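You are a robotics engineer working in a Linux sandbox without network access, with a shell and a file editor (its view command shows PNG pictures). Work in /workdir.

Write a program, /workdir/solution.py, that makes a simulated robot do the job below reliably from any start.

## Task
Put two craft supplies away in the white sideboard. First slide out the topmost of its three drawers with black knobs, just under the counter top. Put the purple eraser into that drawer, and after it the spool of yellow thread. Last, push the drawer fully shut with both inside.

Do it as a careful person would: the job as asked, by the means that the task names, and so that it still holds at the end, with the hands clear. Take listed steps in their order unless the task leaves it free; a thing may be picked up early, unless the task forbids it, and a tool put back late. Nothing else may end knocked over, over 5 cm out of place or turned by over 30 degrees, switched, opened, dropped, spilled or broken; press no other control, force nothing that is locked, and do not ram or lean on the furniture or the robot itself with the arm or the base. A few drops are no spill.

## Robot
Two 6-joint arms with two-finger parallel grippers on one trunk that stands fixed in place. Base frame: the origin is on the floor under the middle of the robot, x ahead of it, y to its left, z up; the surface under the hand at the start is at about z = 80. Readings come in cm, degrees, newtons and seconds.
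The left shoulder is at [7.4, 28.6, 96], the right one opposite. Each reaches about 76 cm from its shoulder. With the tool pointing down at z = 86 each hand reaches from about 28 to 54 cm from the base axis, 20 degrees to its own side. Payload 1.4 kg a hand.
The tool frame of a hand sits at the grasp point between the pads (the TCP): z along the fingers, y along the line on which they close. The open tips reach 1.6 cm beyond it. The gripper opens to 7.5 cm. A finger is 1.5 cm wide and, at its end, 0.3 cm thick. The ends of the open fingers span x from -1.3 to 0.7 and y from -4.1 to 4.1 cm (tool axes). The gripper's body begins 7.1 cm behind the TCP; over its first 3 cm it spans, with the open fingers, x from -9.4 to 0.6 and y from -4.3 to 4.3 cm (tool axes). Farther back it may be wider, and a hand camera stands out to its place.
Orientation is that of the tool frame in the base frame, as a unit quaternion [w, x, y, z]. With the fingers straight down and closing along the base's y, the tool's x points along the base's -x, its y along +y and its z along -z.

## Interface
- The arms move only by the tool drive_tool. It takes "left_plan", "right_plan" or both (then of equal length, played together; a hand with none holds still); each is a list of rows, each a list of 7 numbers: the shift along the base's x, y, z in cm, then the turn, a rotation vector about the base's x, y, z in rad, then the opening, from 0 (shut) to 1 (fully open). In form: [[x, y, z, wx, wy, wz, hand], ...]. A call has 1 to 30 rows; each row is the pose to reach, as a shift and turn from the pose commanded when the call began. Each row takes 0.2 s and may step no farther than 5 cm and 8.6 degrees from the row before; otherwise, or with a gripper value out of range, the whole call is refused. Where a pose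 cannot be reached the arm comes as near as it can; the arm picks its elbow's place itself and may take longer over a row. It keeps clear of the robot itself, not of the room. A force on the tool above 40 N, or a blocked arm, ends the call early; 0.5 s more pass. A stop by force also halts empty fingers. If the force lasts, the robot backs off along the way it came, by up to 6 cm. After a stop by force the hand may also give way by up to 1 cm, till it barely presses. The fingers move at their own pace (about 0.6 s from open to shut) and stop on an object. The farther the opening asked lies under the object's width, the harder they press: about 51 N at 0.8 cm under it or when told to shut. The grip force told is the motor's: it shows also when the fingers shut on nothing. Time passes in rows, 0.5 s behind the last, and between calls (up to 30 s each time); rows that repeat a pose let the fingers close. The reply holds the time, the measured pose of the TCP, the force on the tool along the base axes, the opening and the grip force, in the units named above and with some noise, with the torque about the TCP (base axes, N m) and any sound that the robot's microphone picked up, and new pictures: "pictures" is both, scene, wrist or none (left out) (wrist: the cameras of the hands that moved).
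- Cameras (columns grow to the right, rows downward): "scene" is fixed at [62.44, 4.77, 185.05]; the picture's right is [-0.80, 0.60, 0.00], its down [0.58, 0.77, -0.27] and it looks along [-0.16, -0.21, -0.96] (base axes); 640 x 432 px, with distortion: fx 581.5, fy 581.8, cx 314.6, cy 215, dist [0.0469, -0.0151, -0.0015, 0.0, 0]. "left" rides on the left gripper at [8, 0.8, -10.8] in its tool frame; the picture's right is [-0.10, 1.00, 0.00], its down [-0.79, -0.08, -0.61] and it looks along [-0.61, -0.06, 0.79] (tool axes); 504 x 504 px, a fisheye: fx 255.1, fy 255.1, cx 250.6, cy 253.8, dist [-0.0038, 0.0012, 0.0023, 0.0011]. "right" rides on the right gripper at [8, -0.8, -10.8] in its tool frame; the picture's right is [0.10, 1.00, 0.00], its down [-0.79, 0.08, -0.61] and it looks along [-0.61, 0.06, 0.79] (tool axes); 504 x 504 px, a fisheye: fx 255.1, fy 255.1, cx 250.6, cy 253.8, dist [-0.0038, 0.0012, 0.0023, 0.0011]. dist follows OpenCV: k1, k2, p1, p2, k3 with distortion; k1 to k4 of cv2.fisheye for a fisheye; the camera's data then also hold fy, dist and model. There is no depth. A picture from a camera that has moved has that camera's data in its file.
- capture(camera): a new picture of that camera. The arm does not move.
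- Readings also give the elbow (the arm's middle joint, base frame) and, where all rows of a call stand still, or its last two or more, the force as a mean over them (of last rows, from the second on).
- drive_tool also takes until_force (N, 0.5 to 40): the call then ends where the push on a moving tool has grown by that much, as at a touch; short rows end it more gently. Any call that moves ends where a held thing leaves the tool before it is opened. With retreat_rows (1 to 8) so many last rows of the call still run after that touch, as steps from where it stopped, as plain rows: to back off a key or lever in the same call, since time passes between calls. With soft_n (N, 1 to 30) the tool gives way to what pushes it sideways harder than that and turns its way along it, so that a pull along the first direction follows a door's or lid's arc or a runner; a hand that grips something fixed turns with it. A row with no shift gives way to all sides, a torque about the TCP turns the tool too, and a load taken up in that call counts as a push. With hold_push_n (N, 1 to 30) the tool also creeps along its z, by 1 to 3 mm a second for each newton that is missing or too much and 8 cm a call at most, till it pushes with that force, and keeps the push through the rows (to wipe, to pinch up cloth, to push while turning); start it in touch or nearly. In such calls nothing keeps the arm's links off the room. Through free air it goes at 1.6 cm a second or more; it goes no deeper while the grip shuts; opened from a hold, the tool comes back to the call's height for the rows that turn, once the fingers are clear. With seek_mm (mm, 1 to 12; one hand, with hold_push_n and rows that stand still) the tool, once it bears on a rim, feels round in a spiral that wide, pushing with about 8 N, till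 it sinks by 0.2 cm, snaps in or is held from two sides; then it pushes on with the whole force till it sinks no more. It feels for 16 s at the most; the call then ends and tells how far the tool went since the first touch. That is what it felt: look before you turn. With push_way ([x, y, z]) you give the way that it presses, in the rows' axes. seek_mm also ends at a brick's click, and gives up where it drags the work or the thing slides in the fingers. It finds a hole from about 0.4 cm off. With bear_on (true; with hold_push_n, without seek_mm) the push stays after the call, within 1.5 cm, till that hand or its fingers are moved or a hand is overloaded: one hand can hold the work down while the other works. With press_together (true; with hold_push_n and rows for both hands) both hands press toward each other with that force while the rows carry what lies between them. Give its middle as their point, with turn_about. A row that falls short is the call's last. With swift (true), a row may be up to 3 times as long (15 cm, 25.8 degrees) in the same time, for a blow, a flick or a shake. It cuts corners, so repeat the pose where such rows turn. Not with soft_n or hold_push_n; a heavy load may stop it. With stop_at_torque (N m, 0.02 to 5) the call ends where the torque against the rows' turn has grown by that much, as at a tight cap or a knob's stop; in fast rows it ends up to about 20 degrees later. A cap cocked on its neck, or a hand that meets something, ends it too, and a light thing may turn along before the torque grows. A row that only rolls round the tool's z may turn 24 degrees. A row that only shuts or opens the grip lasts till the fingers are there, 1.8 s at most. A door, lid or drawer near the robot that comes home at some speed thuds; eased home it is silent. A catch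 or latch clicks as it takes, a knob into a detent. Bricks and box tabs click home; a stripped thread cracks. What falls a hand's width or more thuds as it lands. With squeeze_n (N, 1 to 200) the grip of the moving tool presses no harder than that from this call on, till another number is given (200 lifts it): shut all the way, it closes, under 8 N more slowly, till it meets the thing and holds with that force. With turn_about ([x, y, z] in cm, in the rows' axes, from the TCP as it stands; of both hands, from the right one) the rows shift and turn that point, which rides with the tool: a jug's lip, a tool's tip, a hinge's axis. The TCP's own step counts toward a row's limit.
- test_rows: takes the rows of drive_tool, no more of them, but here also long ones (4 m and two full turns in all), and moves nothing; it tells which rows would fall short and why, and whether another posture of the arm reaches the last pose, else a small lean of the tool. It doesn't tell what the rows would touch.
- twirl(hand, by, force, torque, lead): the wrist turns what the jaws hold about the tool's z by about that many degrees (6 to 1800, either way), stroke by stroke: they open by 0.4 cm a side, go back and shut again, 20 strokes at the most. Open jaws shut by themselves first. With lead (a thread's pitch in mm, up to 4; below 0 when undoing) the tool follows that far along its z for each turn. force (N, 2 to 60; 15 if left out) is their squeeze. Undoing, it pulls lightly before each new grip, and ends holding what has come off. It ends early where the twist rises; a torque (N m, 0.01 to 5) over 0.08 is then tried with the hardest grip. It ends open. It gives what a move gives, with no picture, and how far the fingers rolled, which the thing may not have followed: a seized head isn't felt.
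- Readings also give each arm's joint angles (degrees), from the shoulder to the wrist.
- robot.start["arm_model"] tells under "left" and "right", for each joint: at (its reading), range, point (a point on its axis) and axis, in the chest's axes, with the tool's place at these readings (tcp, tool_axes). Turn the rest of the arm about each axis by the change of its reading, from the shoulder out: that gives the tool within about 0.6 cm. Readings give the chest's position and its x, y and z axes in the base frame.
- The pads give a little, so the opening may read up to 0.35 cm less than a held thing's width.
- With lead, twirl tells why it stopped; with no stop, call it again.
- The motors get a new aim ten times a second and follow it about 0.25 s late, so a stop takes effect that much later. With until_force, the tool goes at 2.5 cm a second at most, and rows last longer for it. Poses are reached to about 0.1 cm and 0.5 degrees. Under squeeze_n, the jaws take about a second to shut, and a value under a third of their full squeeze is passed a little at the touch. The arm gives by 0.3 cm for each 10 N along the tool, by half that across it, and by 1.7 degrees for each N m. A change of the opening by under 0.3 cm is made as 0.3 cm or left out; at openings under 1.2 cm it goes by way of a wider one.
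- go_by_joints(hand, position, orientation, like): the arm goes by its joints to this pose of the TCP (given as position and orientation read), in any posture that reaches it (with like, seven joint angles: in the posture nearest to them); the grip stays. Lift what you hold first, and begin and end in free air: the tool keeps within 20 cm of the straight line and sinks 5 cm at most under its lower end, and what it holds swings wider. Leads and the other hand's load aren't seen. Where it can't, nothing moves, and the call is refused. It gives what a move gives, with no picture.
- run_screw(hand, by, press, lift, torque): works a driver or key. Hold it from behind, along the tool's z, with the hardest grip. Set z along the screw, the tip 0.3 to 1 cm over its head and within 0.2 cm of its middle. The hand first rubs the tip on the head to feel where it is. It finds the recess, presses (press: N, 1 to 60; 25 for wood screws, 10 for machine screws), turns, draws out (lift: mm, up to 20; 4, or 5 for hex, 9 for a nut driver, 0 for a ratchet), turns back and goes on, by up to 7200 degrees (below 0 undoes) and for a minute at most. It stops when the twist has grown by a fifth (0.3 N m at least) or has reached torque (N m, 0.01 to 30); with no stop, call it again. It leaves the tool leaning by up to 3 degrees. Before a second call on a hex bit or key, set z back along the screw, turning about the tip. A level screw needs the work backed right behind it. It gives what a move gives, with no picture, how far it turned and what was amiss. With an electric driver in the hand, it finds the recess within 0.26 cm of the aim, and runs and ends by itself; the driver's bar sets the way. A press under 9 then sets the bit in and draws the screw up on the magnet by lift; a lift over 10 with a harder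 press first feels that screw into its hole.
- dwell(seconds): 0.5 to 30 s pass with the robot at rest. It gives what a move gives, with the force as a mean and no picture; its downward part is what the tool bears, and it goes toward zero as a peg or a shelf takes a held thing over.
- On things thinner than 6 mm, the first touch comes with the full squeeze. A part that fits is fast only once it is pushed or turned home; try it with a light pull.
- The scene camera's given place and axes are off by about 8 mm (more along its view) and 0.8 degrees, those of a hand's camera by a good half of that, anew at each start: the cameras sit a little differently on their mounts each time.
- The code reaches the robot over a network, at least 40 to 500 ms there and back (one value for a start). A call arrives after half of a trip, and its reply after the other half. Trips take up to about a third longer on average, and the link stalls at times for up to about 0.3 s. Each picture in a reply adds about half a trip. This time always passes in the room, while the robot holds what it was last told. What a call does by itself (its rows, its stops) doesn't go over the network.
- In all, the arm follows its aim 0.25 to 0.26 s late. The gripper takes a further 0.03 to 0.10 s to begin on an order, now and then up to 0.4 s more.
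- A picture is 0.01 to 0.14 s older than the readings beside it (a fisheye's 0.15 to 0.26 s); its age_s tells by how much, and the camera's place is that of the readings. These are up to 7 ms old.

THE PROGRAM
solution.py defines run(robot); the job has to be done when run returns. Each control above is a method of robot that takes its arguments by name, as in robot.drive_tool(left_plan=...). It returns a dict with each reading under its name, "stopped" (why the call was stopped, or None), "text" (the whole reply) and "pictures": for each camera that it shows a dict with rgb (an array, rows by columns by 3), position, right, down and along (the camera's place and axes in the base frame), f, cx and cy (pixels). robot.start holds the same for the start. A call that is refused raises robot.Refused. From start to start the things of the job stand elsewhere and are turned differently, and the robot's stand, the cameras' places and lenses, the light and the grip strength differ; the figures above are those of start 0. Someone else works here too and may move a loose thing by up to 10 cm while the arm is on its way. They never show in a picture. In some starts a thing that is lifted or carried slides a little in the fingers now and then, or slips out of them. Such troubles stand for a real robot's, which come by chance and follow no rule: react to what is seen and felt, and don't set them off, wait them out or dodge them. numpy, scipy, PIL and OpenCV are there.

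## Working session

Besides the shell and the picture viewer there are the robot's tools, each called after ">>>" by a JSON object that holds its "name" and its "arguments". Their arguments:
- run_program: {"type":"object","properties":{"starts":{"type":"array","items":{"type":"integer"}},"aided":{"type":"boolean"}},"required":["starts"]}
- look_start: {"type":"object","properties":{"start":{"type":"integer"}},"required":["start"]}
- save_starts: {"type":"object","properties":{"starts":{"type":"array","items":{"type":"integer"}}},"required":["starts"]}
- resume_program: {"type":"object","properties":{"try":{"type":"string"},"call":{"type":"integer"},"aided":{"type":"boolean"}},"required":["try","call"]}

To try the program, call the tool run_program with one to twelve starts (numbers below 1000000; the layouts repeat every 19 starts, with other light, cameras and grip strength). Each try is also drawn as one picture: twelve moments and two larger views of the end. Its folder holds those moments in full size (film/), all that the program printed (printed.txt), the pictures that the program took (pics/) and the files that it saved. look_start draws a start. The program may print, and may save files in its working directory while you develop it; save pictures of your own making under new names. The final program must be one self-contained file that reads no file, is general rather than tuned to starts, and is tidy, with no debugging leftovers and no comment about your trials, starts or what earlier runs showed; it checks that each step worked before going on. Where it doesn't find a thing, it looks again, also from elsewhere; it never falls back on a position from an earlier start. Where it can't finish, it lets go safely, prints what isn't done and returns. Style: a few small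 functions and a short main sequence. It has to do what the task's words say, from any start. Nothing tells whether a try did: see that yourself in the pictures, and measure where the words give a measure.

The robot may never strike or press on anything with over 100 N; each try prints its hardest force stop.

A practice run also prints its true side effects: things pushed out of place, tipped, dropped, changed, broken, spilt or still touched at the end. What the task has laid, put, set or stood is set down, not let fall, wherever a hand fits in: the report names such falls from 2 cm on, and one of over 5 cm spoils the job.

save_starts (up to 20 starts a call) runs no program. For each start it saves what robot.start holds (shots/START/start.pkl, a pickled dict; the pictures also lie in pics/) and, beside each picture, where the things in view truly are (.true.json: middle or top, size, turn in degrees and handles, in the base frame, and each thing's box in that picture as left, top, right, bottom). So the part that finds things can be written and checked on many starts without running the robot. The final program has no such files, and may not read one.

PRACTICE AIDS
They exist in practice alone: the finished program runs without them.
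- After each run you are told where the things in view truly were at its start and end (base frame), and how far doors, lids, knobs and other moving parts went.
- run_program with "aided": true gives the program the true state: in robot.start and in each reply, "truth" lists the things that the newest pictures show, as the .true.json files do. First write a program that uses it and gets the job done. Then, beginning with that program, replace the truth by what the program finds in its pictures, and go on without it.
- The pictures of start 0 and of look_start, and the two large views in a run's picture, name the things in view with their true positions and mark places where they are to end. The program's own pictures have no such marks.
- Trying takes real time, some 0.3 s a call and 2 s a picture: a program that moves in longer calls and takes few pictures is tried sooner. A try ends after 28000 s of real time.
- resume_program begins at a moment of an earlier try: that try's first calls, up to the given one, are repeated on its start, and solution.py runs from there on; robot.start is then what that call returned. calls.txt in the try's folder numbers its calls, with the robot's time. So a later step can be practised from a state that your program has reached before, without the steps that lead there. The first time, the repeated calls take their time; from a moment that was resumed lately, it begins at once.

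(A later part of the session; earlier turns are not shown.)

View /workdir/tmp/a.png

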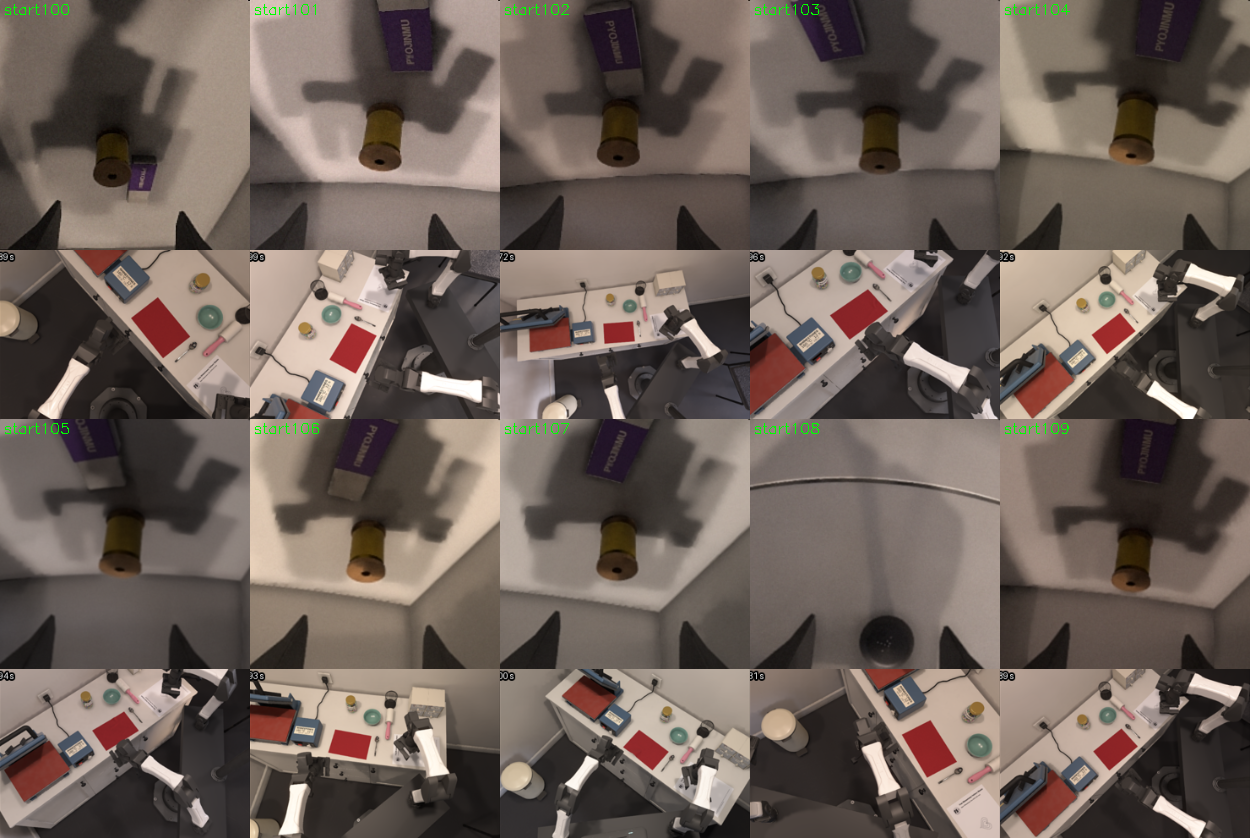

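>>> {"name": "run_program", "arguments": {"starts": [110,111,112,113,114,115,116,117,118]}}

```text
start 110: the program ran to its end; ended at 238 s after 136 calls; force stops 0; side effects: none; picture: runs/025_start110/film.png
truly, at the start (base frame, cm): top sideboard drawer middle [70.4, -20.9, 62.7], slid to 0.0 (shut 0.0, open 40.8); eraser middle [56.4, -14.3, 80.6], turned 67.0 degrees; thread spool middle [60.5, -22.2, 82.2], turned 118.0 degrees; teaspoon middle [46.7, -35.3, 80.7], turned -45.0 degrees; red patch middle [58.3, -23.0, 80.0], its own corners [[62.2, -8.4, 80.0], [43.3, -24.8, 80.0], [54.5, -37.6, 80.0], [73.4, -21.2, 80.0]], 100% lying open; heart pattern middle [28.6, -54.1, 80.0], its own corners [[31.1, -36.1, 80.0], [10.8, -57.8, 80.0], [26.2, -72.1, 80.0], [46.5, -50.4, 80.0]], 100% lying open; bead bowl middle [63.6, -45.2, 82.6], turned -135.0 degrees; lint roller middle [53.4, -51.3, 82.6], turned -45.0 degrees
truly, at the end (base frame, cm): top sideboard drawer middle [70.4, -20.9, 62.7], slid to -0.0 (shut 0.0, open 40.8); press dial middle [70.8, -1.5, 85.0], turned to 0.0 degrees (shut 0.0, open 270.0); heart pattern middle [28.6, -54.1, 80.0], its own corners [[31.1, -36.1, 80.0], [10.8, -57.8, 80.0], [26.2, -72.1, 80.0], [46.5, -50.4, 80.0]], 100% lying open; red patch middle [58.2, -22.8, 80.1], its own corners [[61.4, -8.1, 80.5], [43.3, -25.0, 80.0], [54.8, -37.5, 80.0], [73.1, -20.4, 80.0]], 100% lying open; press power key middle [75.9, 2.6, 83.2], slid to -0.0 (shut 0.0, open 0.2); teaspoon middle [46.7, -35.3, 80.7], turned -45.0 degrees; lint roller middle [53.4, -51.3, 82.6], turned -45.0 degrees; button middle [51.8, -71.5, 87.2], turned -135.0 degrees; button middle [49.0, -74.3, 87.2], turned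 -95.0 degrees; bead bowl middle [63.6, -45.2, 82.6], turned -135.0 degrees; thread spool middle [44.5, -78.6, 89.2], turned -135.0 degrees; pot lid middle [51.4, -72.2, 83.0], turned -135.0 degrees; heat press middle [96.0, 0.9, 86.7], turned -135.0 degrees; small buttons drawer middle [52.5, -75.0, 88.5], slid to 0.0 (shut 0.0, open 9.0)
truly, parts that move: top sideboard drawer slides from 0 (shut) to 408 (open) mm: 0 at the start, 0 to 254.5 on the way, -0 at the end; small buttons drawer slides from 0 (shut) to 90 (open) mm: 0 at the start, 0 to 0 on the way, 0 at the end; press dial turns from 0 (shut) to 270 (open) degrees: 0 at the start, 0 to 0 on the way, 0 at the end; press power key slides from 0 (shut) to 2 (open) mm: -0 at the start, -0 to -0 on the way, -0 at the end; middle sideboard drawer slides from 0 (shut) to 408 (open) mm: 0 at the start, 0 to 0 on the way, 0 at the end

start 111: the program ran to its end; ended at 186 s after 138 calls; force stops 0; side effects: none; picture: runs/025_start111/film.png
truly, at the start (base frame, cm): top sideboard drawer middle [70.4, -20.9, 62.7], slid to 0.0 (shut 0.0, open 40.8); eraser middle [57.3, -15.3, 80.6], turned -159.0 degrees; thread spool middle [60.3, -22.8, 82.2], turned 123.0 degrees; heart pattern middle [28.6, -54.1, 80.0], its own corners [[31.1, -36.1, 80.0], [10.8, -57.8, 80.0], [26.2, -72.1, 80.0], [46.5, -50.4, 80.0]], 100% lying open; teaspoon middle [46.7, -35.3, 80.7], turned -45.0 degrees; thread spool middle [44.5, -78.6, 89.2], turned -135.0 degrees; lint roller middle [53.4, -51.3, 82.6], turned -45.0 degrees; button middle [51.8, -71.5, 87.2], turned -135.0 degrees; pot lid middle [51.4, -72.2, 83.0], turned -135.0 degrees; small buttons drawer middle [52.5, -75.0, 88.5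], slid to 0.0 (shut 0.0, open 9.0); small thread drawer middle [45.3, -82.2, 88.5], slid to 0.0 (shut 0.0, open 9.0); thread spool middle [43.9, -83.6, 89.2], turned -85.0 degrees; button middle [52.2, -77.5, 87.2], turned -15.0 degrees; trimmings box middle [49.2, -78.8, 86.4], turned -135.0 degrees; small stones drawer middle [52.5, -75.0, 82.2], slid to 0.0 (shut 0.0, open 9.0); small spares drawer middle [45.3, -82.2, 82.2], slid to 0.0 (shut 0.0, open 9.0)
truly, at the end (base frame, cm): top sideboard drawer middle [70.4, -20.9, 62.7], slid to -0.0 (shut 0.0, open 40.8); press dial middle [70.8, -1.5, 85.0], turned to 0.0 degrees (shut 0.0, open 270.0); heart pattern middle [28.6, -54.1, 80.0], its own corners [[31.1, -36.1, 80.0], [10.8, -57.8, 80.0], [26.2, -72.1, 80.0], [46.5, -50.4, 80.0]], 100% lying open; red patch middle [58.3, -23.0, 80.0], its own corners [[62.2, -8.4, 80.0], [43.3, -24.8, 80.0], [54.5, -37.6, 80.0], [73.3, -21.2, 80.0]], 100% lying open; teaspoon middle [46.7, -35.3, 80.7], turned -45.0 degrees; lint roller middle [53.4, -51.3, 82.6], turned -45.0 degrees; button middle [51.8, -71.5, 87.2], turned -135.0 degrees; thread spool middle [44.5, -78.6, 89.2], turned -135.0 degrees; bead bowl middle [63.6, -45.2, 82.6], turned -135.0 degrees; pot lid middle [51.4, -72.2, 83.0], turned -135.0 degrees; heat press middle [96.0, 0.9, 86.7], turned -135.0 degrees; small buttons drawer middle [52.5, -75.0, 88.5], slid to 0.0 (shut 0.0, open 9.0)
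truly, parts that move: top sideboard drawer slides from 0 (shut) to 408 (open) mm: 0 at the start, 0 to 253.6 on the way, -0 at the end; small buttons drawer slides from 0 (shut) to 90 (open) mm: 0 at the start, 0 to 0 on the way, 0 at the end; small thread drawer slides from 0 (shut) to 90 (open) mm: 0 at the start, 0 to 0 on the way, 0 at the end; small stones drawer slides from 0 (shut) to 90 (open) mm: 0 at the start, 0 to 0 on the way, 0 at the end; small spares drawer slides from 0 (shut) to 90 (open) mm: 0 at the start, 0 to 0 on the way, 0 at the end; press dial turns from 0 (shut) to 270 (open) degrees: 0 at the start, 0 to 0 on the way, 0 at the end; press power key slides from 0 (shut) to 2 (open) mm: -0 at the start, -0 to -0 on the way, -0 at the end; middle sideboard drawer slides from 0 (shut) to 408 (open) mm: 0 at the start, 0 to 0 on the way, 0 at the end

start 112: the program ran to its end; ended at 178 s after 130 calls; force stops 0; side effects: none; picture: runs/025_start112/film.png
truly, at the start (base frame, cm): top sideboard drawer middle [70.4, -20.9, 62.7], slid to 0.0 (shut 0.0, open 40.8); eraser middle [51.5, -24.6, 80.6], turned 5.0 degrees; thread spool middle [65.7, -20.6, 82.2], turned 23.0 degrees; heart pattern middle [28.6, -54.1, 80.0], its own corners [[31.1, -36.1, 80.0], [10.8, -57.8, 80.0], [26.2, -72.1, 80.0], [46.5, -50.4, 80.0]], 100% lying open; teaspoon middle [46.7, -35.3, 80.7], turned -45.0 degrees; thread spool middle [44.5, -78.6, 89.2], turned -135.0 degrees; lint roller middle [53.4, -51.3, 82.6], turned -45.0 degrees; pot lid middle [51.4, -72.2, 83.0], turned -135.0 degrees; small buttons drawer middle [52.5, -75.0, 88.5], slid to 0.0 (shut 0.0, open 9.0); small thread drawer middle [45.3, -82.2, 88.5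], slid to 0.0 (shut 0.0, open 9.0); thread spool middle [43.9, -83.6, 89.2], turned -85.0 degrees; trimmings box middle [49.2, -78.8, 86.4], turned -135.0 degrees; small stones drawer middle [52.5, -75.0, 82.2], slid to 0.0 (shut 0.0, open 9.0); small spares drawer middle [45.3, -82.2, 82.2], slid to 0.0 (shut 0.0, open 9.0); bead bowl middle [63.6, -45.2, 82.6], turned -135.0 degrees; pot lid middle [53.5, -77.7, 83.0], turned -135.0 degrees
truly, at the end (base frame, cm): top sideboard drawer middle [70.4, -20.9, 62.7], slid to -0.0 (shut 0.0, open 40.8); press dial middle [70.8, -1.5, 85.0], turned to 0.0 degrees (shut 0.0, open 270.0); heart pattern middle [28.6, -54.1, 80.0], its own corners [[31.1, -36.1, 80.0], [10.8, -57.8, 80.0], [26.2, -72.1, 80.0], [46.5, -50.4, 80.0]], 100% lying open; press power key middle [75.9, 2.6, 83.2], slid to -0.0 (shut 0.0, open 0.2); red patch middle [58.4, -23.3, 80.0], its own corners [[61.6, -8.6, 80.0], [43.4, -25.8, 80.0], [55.1, -38.1, 80.0], [73.3, -20.9, 80.0]], 100% lying open; teaspoon middle [46.7, -35.3, 80.7], turned -45.0 degrees; lint roller middle [53.4, -51.3, 82.6], turned -45.0 degrees; button middle [49.0, -74.3, 87.2], turned -95.0 degrees; bead bowl middle [63.6, -45.2, 82.6], turned -135.0 degrees; thread spool middle [44.5, -78.6, 89.2], turned -135.0 degrees; heat press middle [96.0, 0.9, 86.7], turned -135.0 degrees; pot lid middle [51.4, -72.2, 83.0], turned -135.0 degrees; small buttons drawer middle [52.5, -75.0, 88.5], slid to 0.0 (shut 0.0, open 9.0)
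truly, parts that move: top sideboard drawer slides from 0 (shut) to 408 (open) mm: 0 at the start, 0 to 250.8 on the way, -0 at the end; small buttons drawer slides from 0 (shut) to 90 (open) mm: 0 at the start, 0 to 0 on the way, 0 at the end; small thread drawer slides from 0 (shut) to 90 (open) mm: 0 at the start, 0 to 0 on the way, 0 at the end; small stones drawer slides from 0 (shut) to 90 (open) mm: 0 at the start, 0 to 0 on the way, 0 at the end; small spares drawer slides from 0 (shut) to 90 (open) mm: 0 at the start, 0 to 0 on the way, 0 at the end; press dial turns from 0 (shut) to 270 (open) degrees: 0 at the start, 0 to 0 on the way, 0 at the end; press power key slides from 0 (shut) to 2 (open) mm: -0 at the start, -0 to -0 on the way, -0 at the end; middle sideboard drawer slides from 0 (shut) to 408 (open) mm: 0 at the start, 0 to 0 on the way, 0 at the end

start 113: the program ran to its end; ended at 217 s after 138 calls; force stops 0; side effects: none; picture: runs/025_start113/film.png
truly, at the start (base frame, cm): top sideboard drawer middle [63.4, -42.1, 62.7], slid to 0.0 (shut 0.0, open 40.8); eraser middle [49.2, -38.8, 80.6], turned 14.0 degrees; thread spool middle [57.8, -46.9, 82.2], turned 94.0 degrees; heart pattern middle [21.6, -75.3, 80.0], its own corners [[24.0, -57.3, 80.0], [3.8, -79.0, 80.0], [19.1, -93.3, 80.0], [39.4, -71.6, 80.0]], 100% lying open; teaspoon middle [39.6, -56.6, 80.7], turned -45.0 degrees; red patch middle [51.3, -44.2, 80.0], its own corners [[55.1, -29.6, 80.0], [36.3, -46.0, 80.0], [47.4, -58.8, 80.0], [66.3, -42.4, 80.0]], 100% lying open; lint roller middle [46.3, -72.5, 82.6], turned -45.0 degrees
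truly, at the end (base frame, cm): top sideboard drawer middle [63.4, -42.1, 62.7], slid to -0.0 (shut 0.0, open 40.8); thread spool middle [66.4, -32.8, 59.7], turned 158.0 degrees; press dial middle [63.7, -22.7, 85.0], turned to 0.0 degrees (shut 0.0, open 270.0); red patch middle [51.3, -44.2, 80.0], its own corners [[55.1, -29.6, 80.0], [36.3, -46.0, 80.0], [47.4, -58.8, 80.0], [66.3, -42.4, 80.0]], 100% lying open; press power key middle [68.8, -18.6, 83.2], slid to -0.0 (shut 0.0, open 0.2); teaspoon middle [39.6, -56.6, 80.7], turned -45.0 degrees; heat press middle [88.9, -20.3, 86.7], turned -135.0 degrees
truly, parts that move: top sideboard drawer slides from 0 (shut) to 408 (open) mm: 0 at the start, 0 to 228.7 on the way, -0 at the end; press dial turns from 0 (shut) to 270 (open) degrees: 0 at the start, 0 to 0 on the way, 0 at the end; press power key slides from 0 (shut) to 2 (open) mm: -0 at the start, -0 to -0 on the way, -0 at the end; middle sideboard drawer slides from 0 (shut) to 408 (open) mm: 0 at the start, 0 to 0 on the way, 0 at the end; left sideboard door turns from 0 (shut) to 108 (open) degrees: 0 at the start, 0 to 0 on the way, 0 at the end

start 114: the program ran to its end; ended at 196 s after 135 calls; force stops 0; side effects: none; picture: runs/025_start114/film.png
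truly, at the start (base frame, cm): top sideboard drawer middle [70.4, -20.9, 62.7], slid to 0.0 (shut 0.0, open 40.8); eraser middle [50.7, -24.5, 80.6], turned -42.0 degrees; thread spool middle [65.6, -14.5, 82.2], turned -65.0 degrees; heart pattern middle [28.6, -54.1, 80.0], its own corners [[31.1, -36.1, 80.0], [10.8, -57.8, 80.0], [26.2, -72.1, 80.0], [46.5, -50.4, 80.0]], 100% lying open; teaspoon middle [46.7, -35.3, 80.7], turned -45.0 degrees; thread spool middle [44.5, -78.6, 89.2], turned -135.0 degrees; lint roller middle [53.4, -51.3, 82.6], turned -45.0 degrees; button middle [51.8, -71.5, 87.2], turned -135.0 degrees; pot lid middle [51.4, -72.2, 83.0], turned -135.0 degrees; small buttons drawer middle [52.5, -75.0, 88.5], slid to 0.0 (shut 0.0, open 9.0); small thread drawer middle [45.3, -82.2, 88.5], slid to 0.0 (shut 0.0, open 9.0); thread spool middle [43.9, -83.6, 89.2], turned -85.0 degrees; button middle [52.2, -77.5, 87.2], turned -15.0 degrees; trimmings box middle [49.2, -78.8, 86.4], turned -135.0 degrees; small stones drawer middle [52.5, -75.0, 82.2], slid to 0.0 (shut 0.0, open 9.0); small spares drawer middle [45.3, -82.2, 82.2], slid to 0.0 (shut 0.0, open 9.0)
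truly, at the end (base frame, cm): top sideboard drawer middle [70.4, -20.9, 62.7], slid to -0.0 (shut 0.0, open 40.8); press dial middle [70.8, -1.5, 85.0], turned to 0.0 degrees (shut 0.0, open 270.0); heart pattern middle [28.6, -54.1, 80.0], its own corners [[31.1, -36.1, 80.0], [10.8, -57.8, 80.0], [26.2, -72.1, 80.0], [46.5, -50.4, 80.0]], 100% lying open; red patch middle [58.2, -23.1, 80.0], its own corners [[62.0, -8.4, 80.0], [43.2, -25.0, 80.0], [54.4, -37.7, 80.0], [73.2, -21.2, 80.0]], 100% lying open; press power key middle [75.9, 2.6, 83.2], slid to -0.0 (shut 0.0, open 0.2); teaspoon middle [46.7, -35.3, 80.7], turned -45.0 degrees; lint roller middle [53.4, -51.3, 82.6], turned -45.0 degrees; button middle [49.0, -74.3, 87.2], turned -95.0 degrees; thread spool middle [44.5, -78.6, 89.2], turned -135.0 degrees; bead bowl middle [63.6, -45.2, 82.6], turned -135.0 degrees; pot lid middle [51.4, -72.2, 83.0], turned -135.0 degrees; small buttons drawer middle [52.5, -75.0, 88.5], slid to 0.0 (shut 0.0, open 9.0); heat press middle [96.0, 0.9, 86.7], turned -135.0 degrees
truly, parts that move: top sideboard drawer slides from 0 (shut) to 408 (open) mm: 0 at the start, 0 to 254.3 on the way, -0 at the end; small buttons drawer slides from 0 (shut) to 90 (open) mm: 0 at the start, 0 to 0 on the way, 0 at the end; small thread drawer slides from 0 (shut) to 90 (open) mm: 0 at the start, 0 to 0 on the way, 0 at the end; small stones drawer slides from 0 (shut) to 90 (open) mm: 0 at the start, 0 to 0 on the way, 0 at the end; small spares drawer slides from 0 (shut) to 90 (open) mm: 0 at the start, 0 to 0 on the way, 0 at the end; press dial turns from 0 (shut) to 270 (open) degrees: 0 at the start, 0 to 0 on the way, 0 at the end; press power key slides from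 0 (shut) to 2 (open) mm: -0 at the start, -0 to -0 on the way, -0 at the end; middle sideboard drawer slides from 0 (shut) to 408 (open) mm: 0 at the start, 0 to 0 on the way, 0 at the end

start 115: the program ran to its end; ended at 214 s after 132 calls; force stops 0; side effects: none; picture: runs/025_start115/film.png
truly, at the start (base frame, cm): top sideboard drawer middle [63.4, -28.0, 62.7], slid to 0.0 (shut 0.0, open 40.8); eraser middle [48.0, -24.2, 80.6], turned 91.0 degrees; thread spool middle [61.5, -30.6, 82.2], turned 176.0 degrees; red patch middle [51.3, -30.0, 80.0], its own corners [[55.1, -15.4, 80.0], [36.3, -31.8, 80.0], [47.4, -44.7, 80.0], [66.3, -28.3, 80.0]], 100% lying open; teaspoon middle [39.6, -42.4, 80.7], turned -45.0 degrees; press dial middle [63.7, -8.6, 85.0], turned to 0.0 degrees (shut 0.0, open 270.0); bead bowl middle [56.6, -52.3, 82.6], turned -135.0 degrees; heart pattern middle [21.6, -61.2, 80.0], its own corners [[24.0, -43.1, 80.0], [3.8, -64.9, 80.0], [19.1, -79.2, 80.0], [39.4, -57.5, 80.0]], 100% lying open; press power key middle [68.8, -4.4, 83.2], slid to -0.0 (shut 0.0, open 0.2); lint roller middle [46.3, -58.3, 82.6], turned -45.0 degrees
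truly, at the end (base frame, cm): top sideboard drawer middle [63.4, -28.0, 62.7], slid to -0.0 (shut 0.0, open 40.8); press dial middle [63.7, -8.6, 85.0], turned to 0.0 degrees (shut 0.0, open 270.0); teaspoon middle [39.6, -42.4, 80.7], turned -45.0 degrees; red patch middle [51.3, -30.0, 80.0], its own corners [[55.1, -15.4, 80.0], [36.3, -31.8, 80.0], [47.4, -44.7, 80.0], [66.3, -28.3, 80.0]], 100% lying open; press power key middle [68.8, -4.4, 83.2], slid to -0.0 (shut 0.0, open 0.2); heart pattern middle [21.6, -61.2, 80.0], its own corners [[24.0, -43.1, 80.0], [3.8, -64.9, 80.0], [19.1, -79.2, 80.0], [39.4, -57.5, 80.0]], 100% lying open; lint roller middle [46.3, -58.3, 82.6], turned -45.0 degrees; bead bowl middle [56.6, -52.3, 82.6], turned -135.0 degrees; button middle [44.8, -78.6, 87.2], turned -135.0 degrees; heat press middle [88.9, -6.2, 86.7], turned -135.0 degrees; button middle [41.9, -81.4, 87.2], turned -95.0 degrees
truly, parts that move: top sideboard drawer slides from 0 (shut) to 408 (open) mm: 0 at the start, 0 to 252.8 on the way, -0 at the end; press dial turns from 0 (shut) to 270 (open) degrees: 0 at the start, 0 to 0 on the way, 0 at the end; press power key slides from 0 (shut) to 2 (open) mm: -0 at the start, -0 to -0 on the way, -0 at the end; middle sideboard drawer slides from 0 (shut) to 408 (open) mm: 0 at the start, 0 to 0 on the way, 0 at the end

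start 116: the program ran to its end; ended at 221 s after 138 calls; force stops 0; side effects: none; picture: runs/025_start116/film.png
truly, at the start (base frame, cm): top sideboard drawer middle [70.4, -20.9, 62.7], slid to 0.0 (shut 0.0, open 40.8); eraser middle [51.1, -22.7, 80.6], turned -166.0 degrees; thread spool middle [61.4, -17.5, 82.2], turned 144.0 degrees; heart pattern middle [28.6, -54.1, 80.0], its own corners [[31.1, -36.1, 80.0], [10.8, -57.8, 80.0], [26.2, -72.1, 80.0], [46.5, -50.4, 80.0]], 100% lying open; teaspoon middle [46.7, -35.3, 80.7], turned -45.0 degrees; thread spool middle [44.5, -78.6, 89.2], turned -135.0 degrees; lint roller middle [53.4, -51.3, 82.6], turned -45.0 degrees; pot lid middle [51.4, -72.2, 83.0], turned -135.0 degrees; small buttons drawer middle [52.5, -75.0, 88.5], slid to 0.0 (shut 0.0, open 9.0); small thread drawer middle [45.3, -82.2, 88.5], slid to 0.0 (shut 0.0, open 9.0); thread spool middle [43.9, -83.6, 89.2], turned -85.0 degrees; trimmings box middle [49.2, -78.8, 86.4], turned -135.0 degrees; small stones drawer middle [52.5, -75.0, 82.2], slid to 0.0 (shut 0.0, open 9.0); small spares drawer middle [45.3, -82.2, 82.2], slid to 0.0 (shut 0.0, open 9.0); pot lid middle [53.5, -77.7, 83.0], turned -135.0 degrees; bead bowl middle [63.6, -45.2, 82.6], turned -135.0 degrees
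truly, at the end (base frame, cm): top sideboard drawer middle [70.4, -20.9, 62.7], slid to -0.0 (shut 0.0, open 40.8); press dial middle [70.8, -1.5, 85.0], turned to 0.0 degrees (shut 0.0, open 270.0); heart pattern middle [28.6, -54.1, 80.0], its own corners [[31.1, -36.1, 80.0], [10.8, -57.8, 80.0], [26.2, -72.1, 80.0], [46.5, -50.4, 80.0]], 100% lying open; red patch middle [58.3, -23.0, 80.0], its own corners [[62.1, -8.4, 80.0], [43.3, -24.8, 80.0], [54.5, -37.6, 80.0], [73.3, -21.2, 80.0]], 100% lying open; press power key middle [75.9, 2.6, 83.2], slid to -0.0 (shut 0.0, open 0.2); teaspoon middle [46.7, -35.3, 80.7], turned -45.0 degrees; lint roller middle [53.4, -51.3, 82.6], turned -45.0 degrees; thread spool middle [44.5, -78.6, 89.2], turned -135.0 degrees; bead bowl middle [63.6, -45.2, 82.6], turned -135.0 degrees; pot lid middle [51.4, -72.2, 83.0], turned -135.0 degrees; heat press middle [96.0, 0.9, 86.7], turned -135.0 degrees; small buttons drawer middle [52.5, -75.0, 88.5], slid to 0.0 (shut 0.0, open 9.0)
truly, parts that move: top sideboard drawer slides from 0 (shut) to 408 (open) mm: 0 at the start, 0 to 245.5 on the way, -0 at the end; small buttons drawer slides from 0 (shut) to 90 (open) mm: 0 at the start, 0 to 0 on the way, 0 at the end; small thread drawer slides from 0 (shut) to 90 (open) mm: 0 at the start, 0 to 0 on the way, 0 at the end; small stones drawer slides from 0 (shut) to 90 (open) mm: 0 at the start, 0 to 0 on the way, 0 at the end; small spares drawer slides from 0 (shut) to 90 (open) mm: 0 at the start, 0 to 0 on the way, 0 at the end; press dial turns from 0 (shut) to 270 (open) degrees: 0 at the start, 0 to 0 on the way, 0 at the end; press power key slides from 0 (shut) to 2 (open) mm: -0 at the start, -0 to -0 on the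 way, -0 at the end; middle sideboard drawer slides from 0 (shut) to 408 (open) mm: 0 at the start, 0 to 0 on the way, 0 at the end

start 117: the program ran to its end; ended at 214 s after 137 calls; force stops 0; side effects: none; picture: runs/025_start117/film.png
truly, at the start (base frame, cm): top sideboard drawer middle [70.4, -20.9, 62.7], slid to 0.0 (shut 0.0, open 40.8); eraser middle [62.4, -30.3, 80.6], turned -32.0 degrees; thread spool middle [59.7, -18.8, 82.2], turned -151.0 degrees; teaspoon middle [46.7, -35.3, 80.7], turned -45.0 degrees; red patch middle [58.3, -23.0, 80.0], its own corners [[62.2, -8.4, 80.0], [43.3, -24.8, 80.0], [54.5, -37.6, 80.0], [73.4, -21.2, 80.0]], 100% lying open; heart pattern middle [28.6, -54.1, 80.0], its own corners [[31.1, -36.1, 80.0], [10.8, -57.8, 80.0], [26.2, -72.1, 80.0], [46.5, -50.4, 80.0]], 100% lying open; lint roller middle [53.4, -51.3, 82.6], turned -45.0 degrees; bead bowl middle [63.6, -45.2, 82.6], turned -135.0 degrees
truly, at the end (base frame, cm): top sideboard drawer middle [70.4, -20.9, 62.7], slid to -0.0 (shut 0.0, open 40.8); press dial middle [70.8, -1.5, 85.0], turned to 0.0 degrees (shut 0.0, open 270.0); heart pattern middle [28.6, -54.1, 80.0], its own corners [[31.1, -36.1, 80.0], [10.8, -57.8, 80.0], [26.2, -72.1, 80.0], [46.5, -50.4, 80.0]], 100% lying open; red patch middle [58.4, -23.0, 80.0], its own corners [[62.2, -8.3, 80.0], [43.4, -24.8, 80.0], [54.5, -37.6, 80.0], [73.4, -21.1, 80.0]], 100% lying open; press power key middle [75.9, 2.6, 83.2], slid to -0.0 (shut 0.0, open 0.2); teaspoon middle [46.7, -35.3, 80.7], turned -45.0 degrees; lint roller middle [53.4, -51.3, 82.6], turned -45.0 degrees; button middle [49.0, -74.3, 87.2], turned -95.0 degrees; thread spool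 middle [44.5, -78.6, 89.2], turned -135.0 degrees; bead bowl middle [63.6, -45.2, 82.6], turned -135.0 degrees; pot lid middle [51.4, -72.2, 83.0], turned -135.0 degrees; heat press middle [96.0, 0.9, 86.7], turned -135.0 degrees; small buttons drawer middle [52.5, -75.0, 88.5], slid to 0.0 (shut 0.0, open 9.0)
truly, parts that move: top sideboard drawer slides from 0 (shut) to 408 (open) mm: 0 at the start, 0 to 251.1 on the way, -0 at the end; small buttons drawer slides from 0 (shut) to 90 (open) mm: 0 at the start, 0 to 0 on the way, 0 at the end; press dial turns from 0 (shut) to 270 (open) degrees: 0 at the start, 0 to 0 on the way, 0 at the end; press power key slides from 0 (shut) to 2 (open) mm: -0 at the start, -0 to -0 on the way, -0 at the end; middle sideboard drawer slides from 0 (shut) to 408 (open) mm: 0 at the start, 0 to 0 on the way, 0 at the end; left sideboard door turns from 0 (shut) to 108 (open) degrees: 0 at the start, 0 to 0 on the way, 0 at the end

start 118: the program ran to its end; ended at 219 s after 146 calls; force stops 0; side effects: none; picture: runs/025_start118/film.png
truly, at the start (base frame, cm): top sideboard drawer middle [63.4, -42.1, 62.7], slid to 0.0 (shut 0.0, open 40.8); eraser middle [50.8, -40.2, 80.6], turned 52.0 degrees; thread spool middle [60.7, -36.8, 82.2], turned 115.0 degrees; red patch middle [51.3, -44.2, 80.0], its own corners [[55.1, -29.6, 80.0], [36.3, -46.0, 80.0], [47.4, -58.8, 80.0], [66.3, -42.4, 80.0]], 100% lying open; teaspoon middle [39.6, -56.6, 80.7], turned -45.0 degrees; press dial middle [63.7, -22.7, 85.0], turned to 0.0 degrees (shut 0.0, open 270.0)
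truly, at the end (base frame, cm): top sideboard drawer middle [63.4, -42.1, 62.7], slid to 0.0 (shut 0.0, open 40.8); thread spool middle [66.9, -33.3, 59.7], turned 168.0 degrees; press dial middle [63.7, -22.7, 85.0], turned to 0.0 degrees (shut 0.0, open 270.0); red patch middle [51.0, -44.1, 80.0], its own corners [[55.0, -29.6, 80.0], [36.0, -45.7, 80.0], [47.0, -58.7, 80.0], [66.0, -42.5, 80.0]], 100% lying open; press power key middle [68.8, -18.6, 83.2], slid to -0.0 (shut 0.0, open 0.2); teaspoon middle [39.6, -56.6, 80.7], turned -45.0 degrees; heat press middle [88.9, -20.3, 86.7], turned -135.0 degrees
truly, parts that move: top sideboard drawer slides from 0 (shut) to 408 (open) mm: 0 at the start, 0 to 224.4 on the way, 0 at the end; press dial turns from 0 (shut) to 270 (open) degrees: 0 at the start, 0 to 0 on the way, 0 at the end; press power key slides from 0 (shut) to 2 (open) mm: -0 at the start, -0 to -0 on the way, -0 at the end; middle sideboard drawer slides from 0 (shut) to 408 (open) mm: 0 at the start, 0 to 0 on the way, 0 at the end; left sideboard door turns from 0 (shut) to 108 (open) degrees: 0 at the start, 0 to 0 on the way, 0 at the end
```

```bash
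cd /workdir && cat last.py && python last.py 25 && ls runs | tail -12 && cmp solution.py tmp/main_v8.py && echo same
```

```text
# per run: last right-hand picture (drawer open) and the last film frame
import sys,glob,cv2,numpy as np
ims=[]
for d in sorted(glob.glob('runs/*')):
    if not int(sys.argv[1])<=int(d[5:8])<=int(sys.argv[-1]): continue
    f=sorted(glob.glob(d+'/pics/*right.png'))[-1]
    a=cv2.resize(cv2.imread(f)[0:270,117:387],(250,250))
    b=cv2.imread(d+'/film.png')[400:600,972:1268];b=cv2.resize(b,(250,169))
    im=np.vstack([a,b]);cv2.putText(im,d[9:],(3,14),0,.5,(0,255,0),1);ims.append(im)
while len(ims)%5: ims.append(ims[0]*0)
cv2.imwrite('tmp/a.png',np.vstack([np.hstack(ims[i:i+5]) for i in range(0,len(ims),5)]))
024_start107
024_start108
024_start109
025_start110
025_start111
025_start112
025_start113
025_start114
025_start115
025_start116
025_start117
025_start118
same
```

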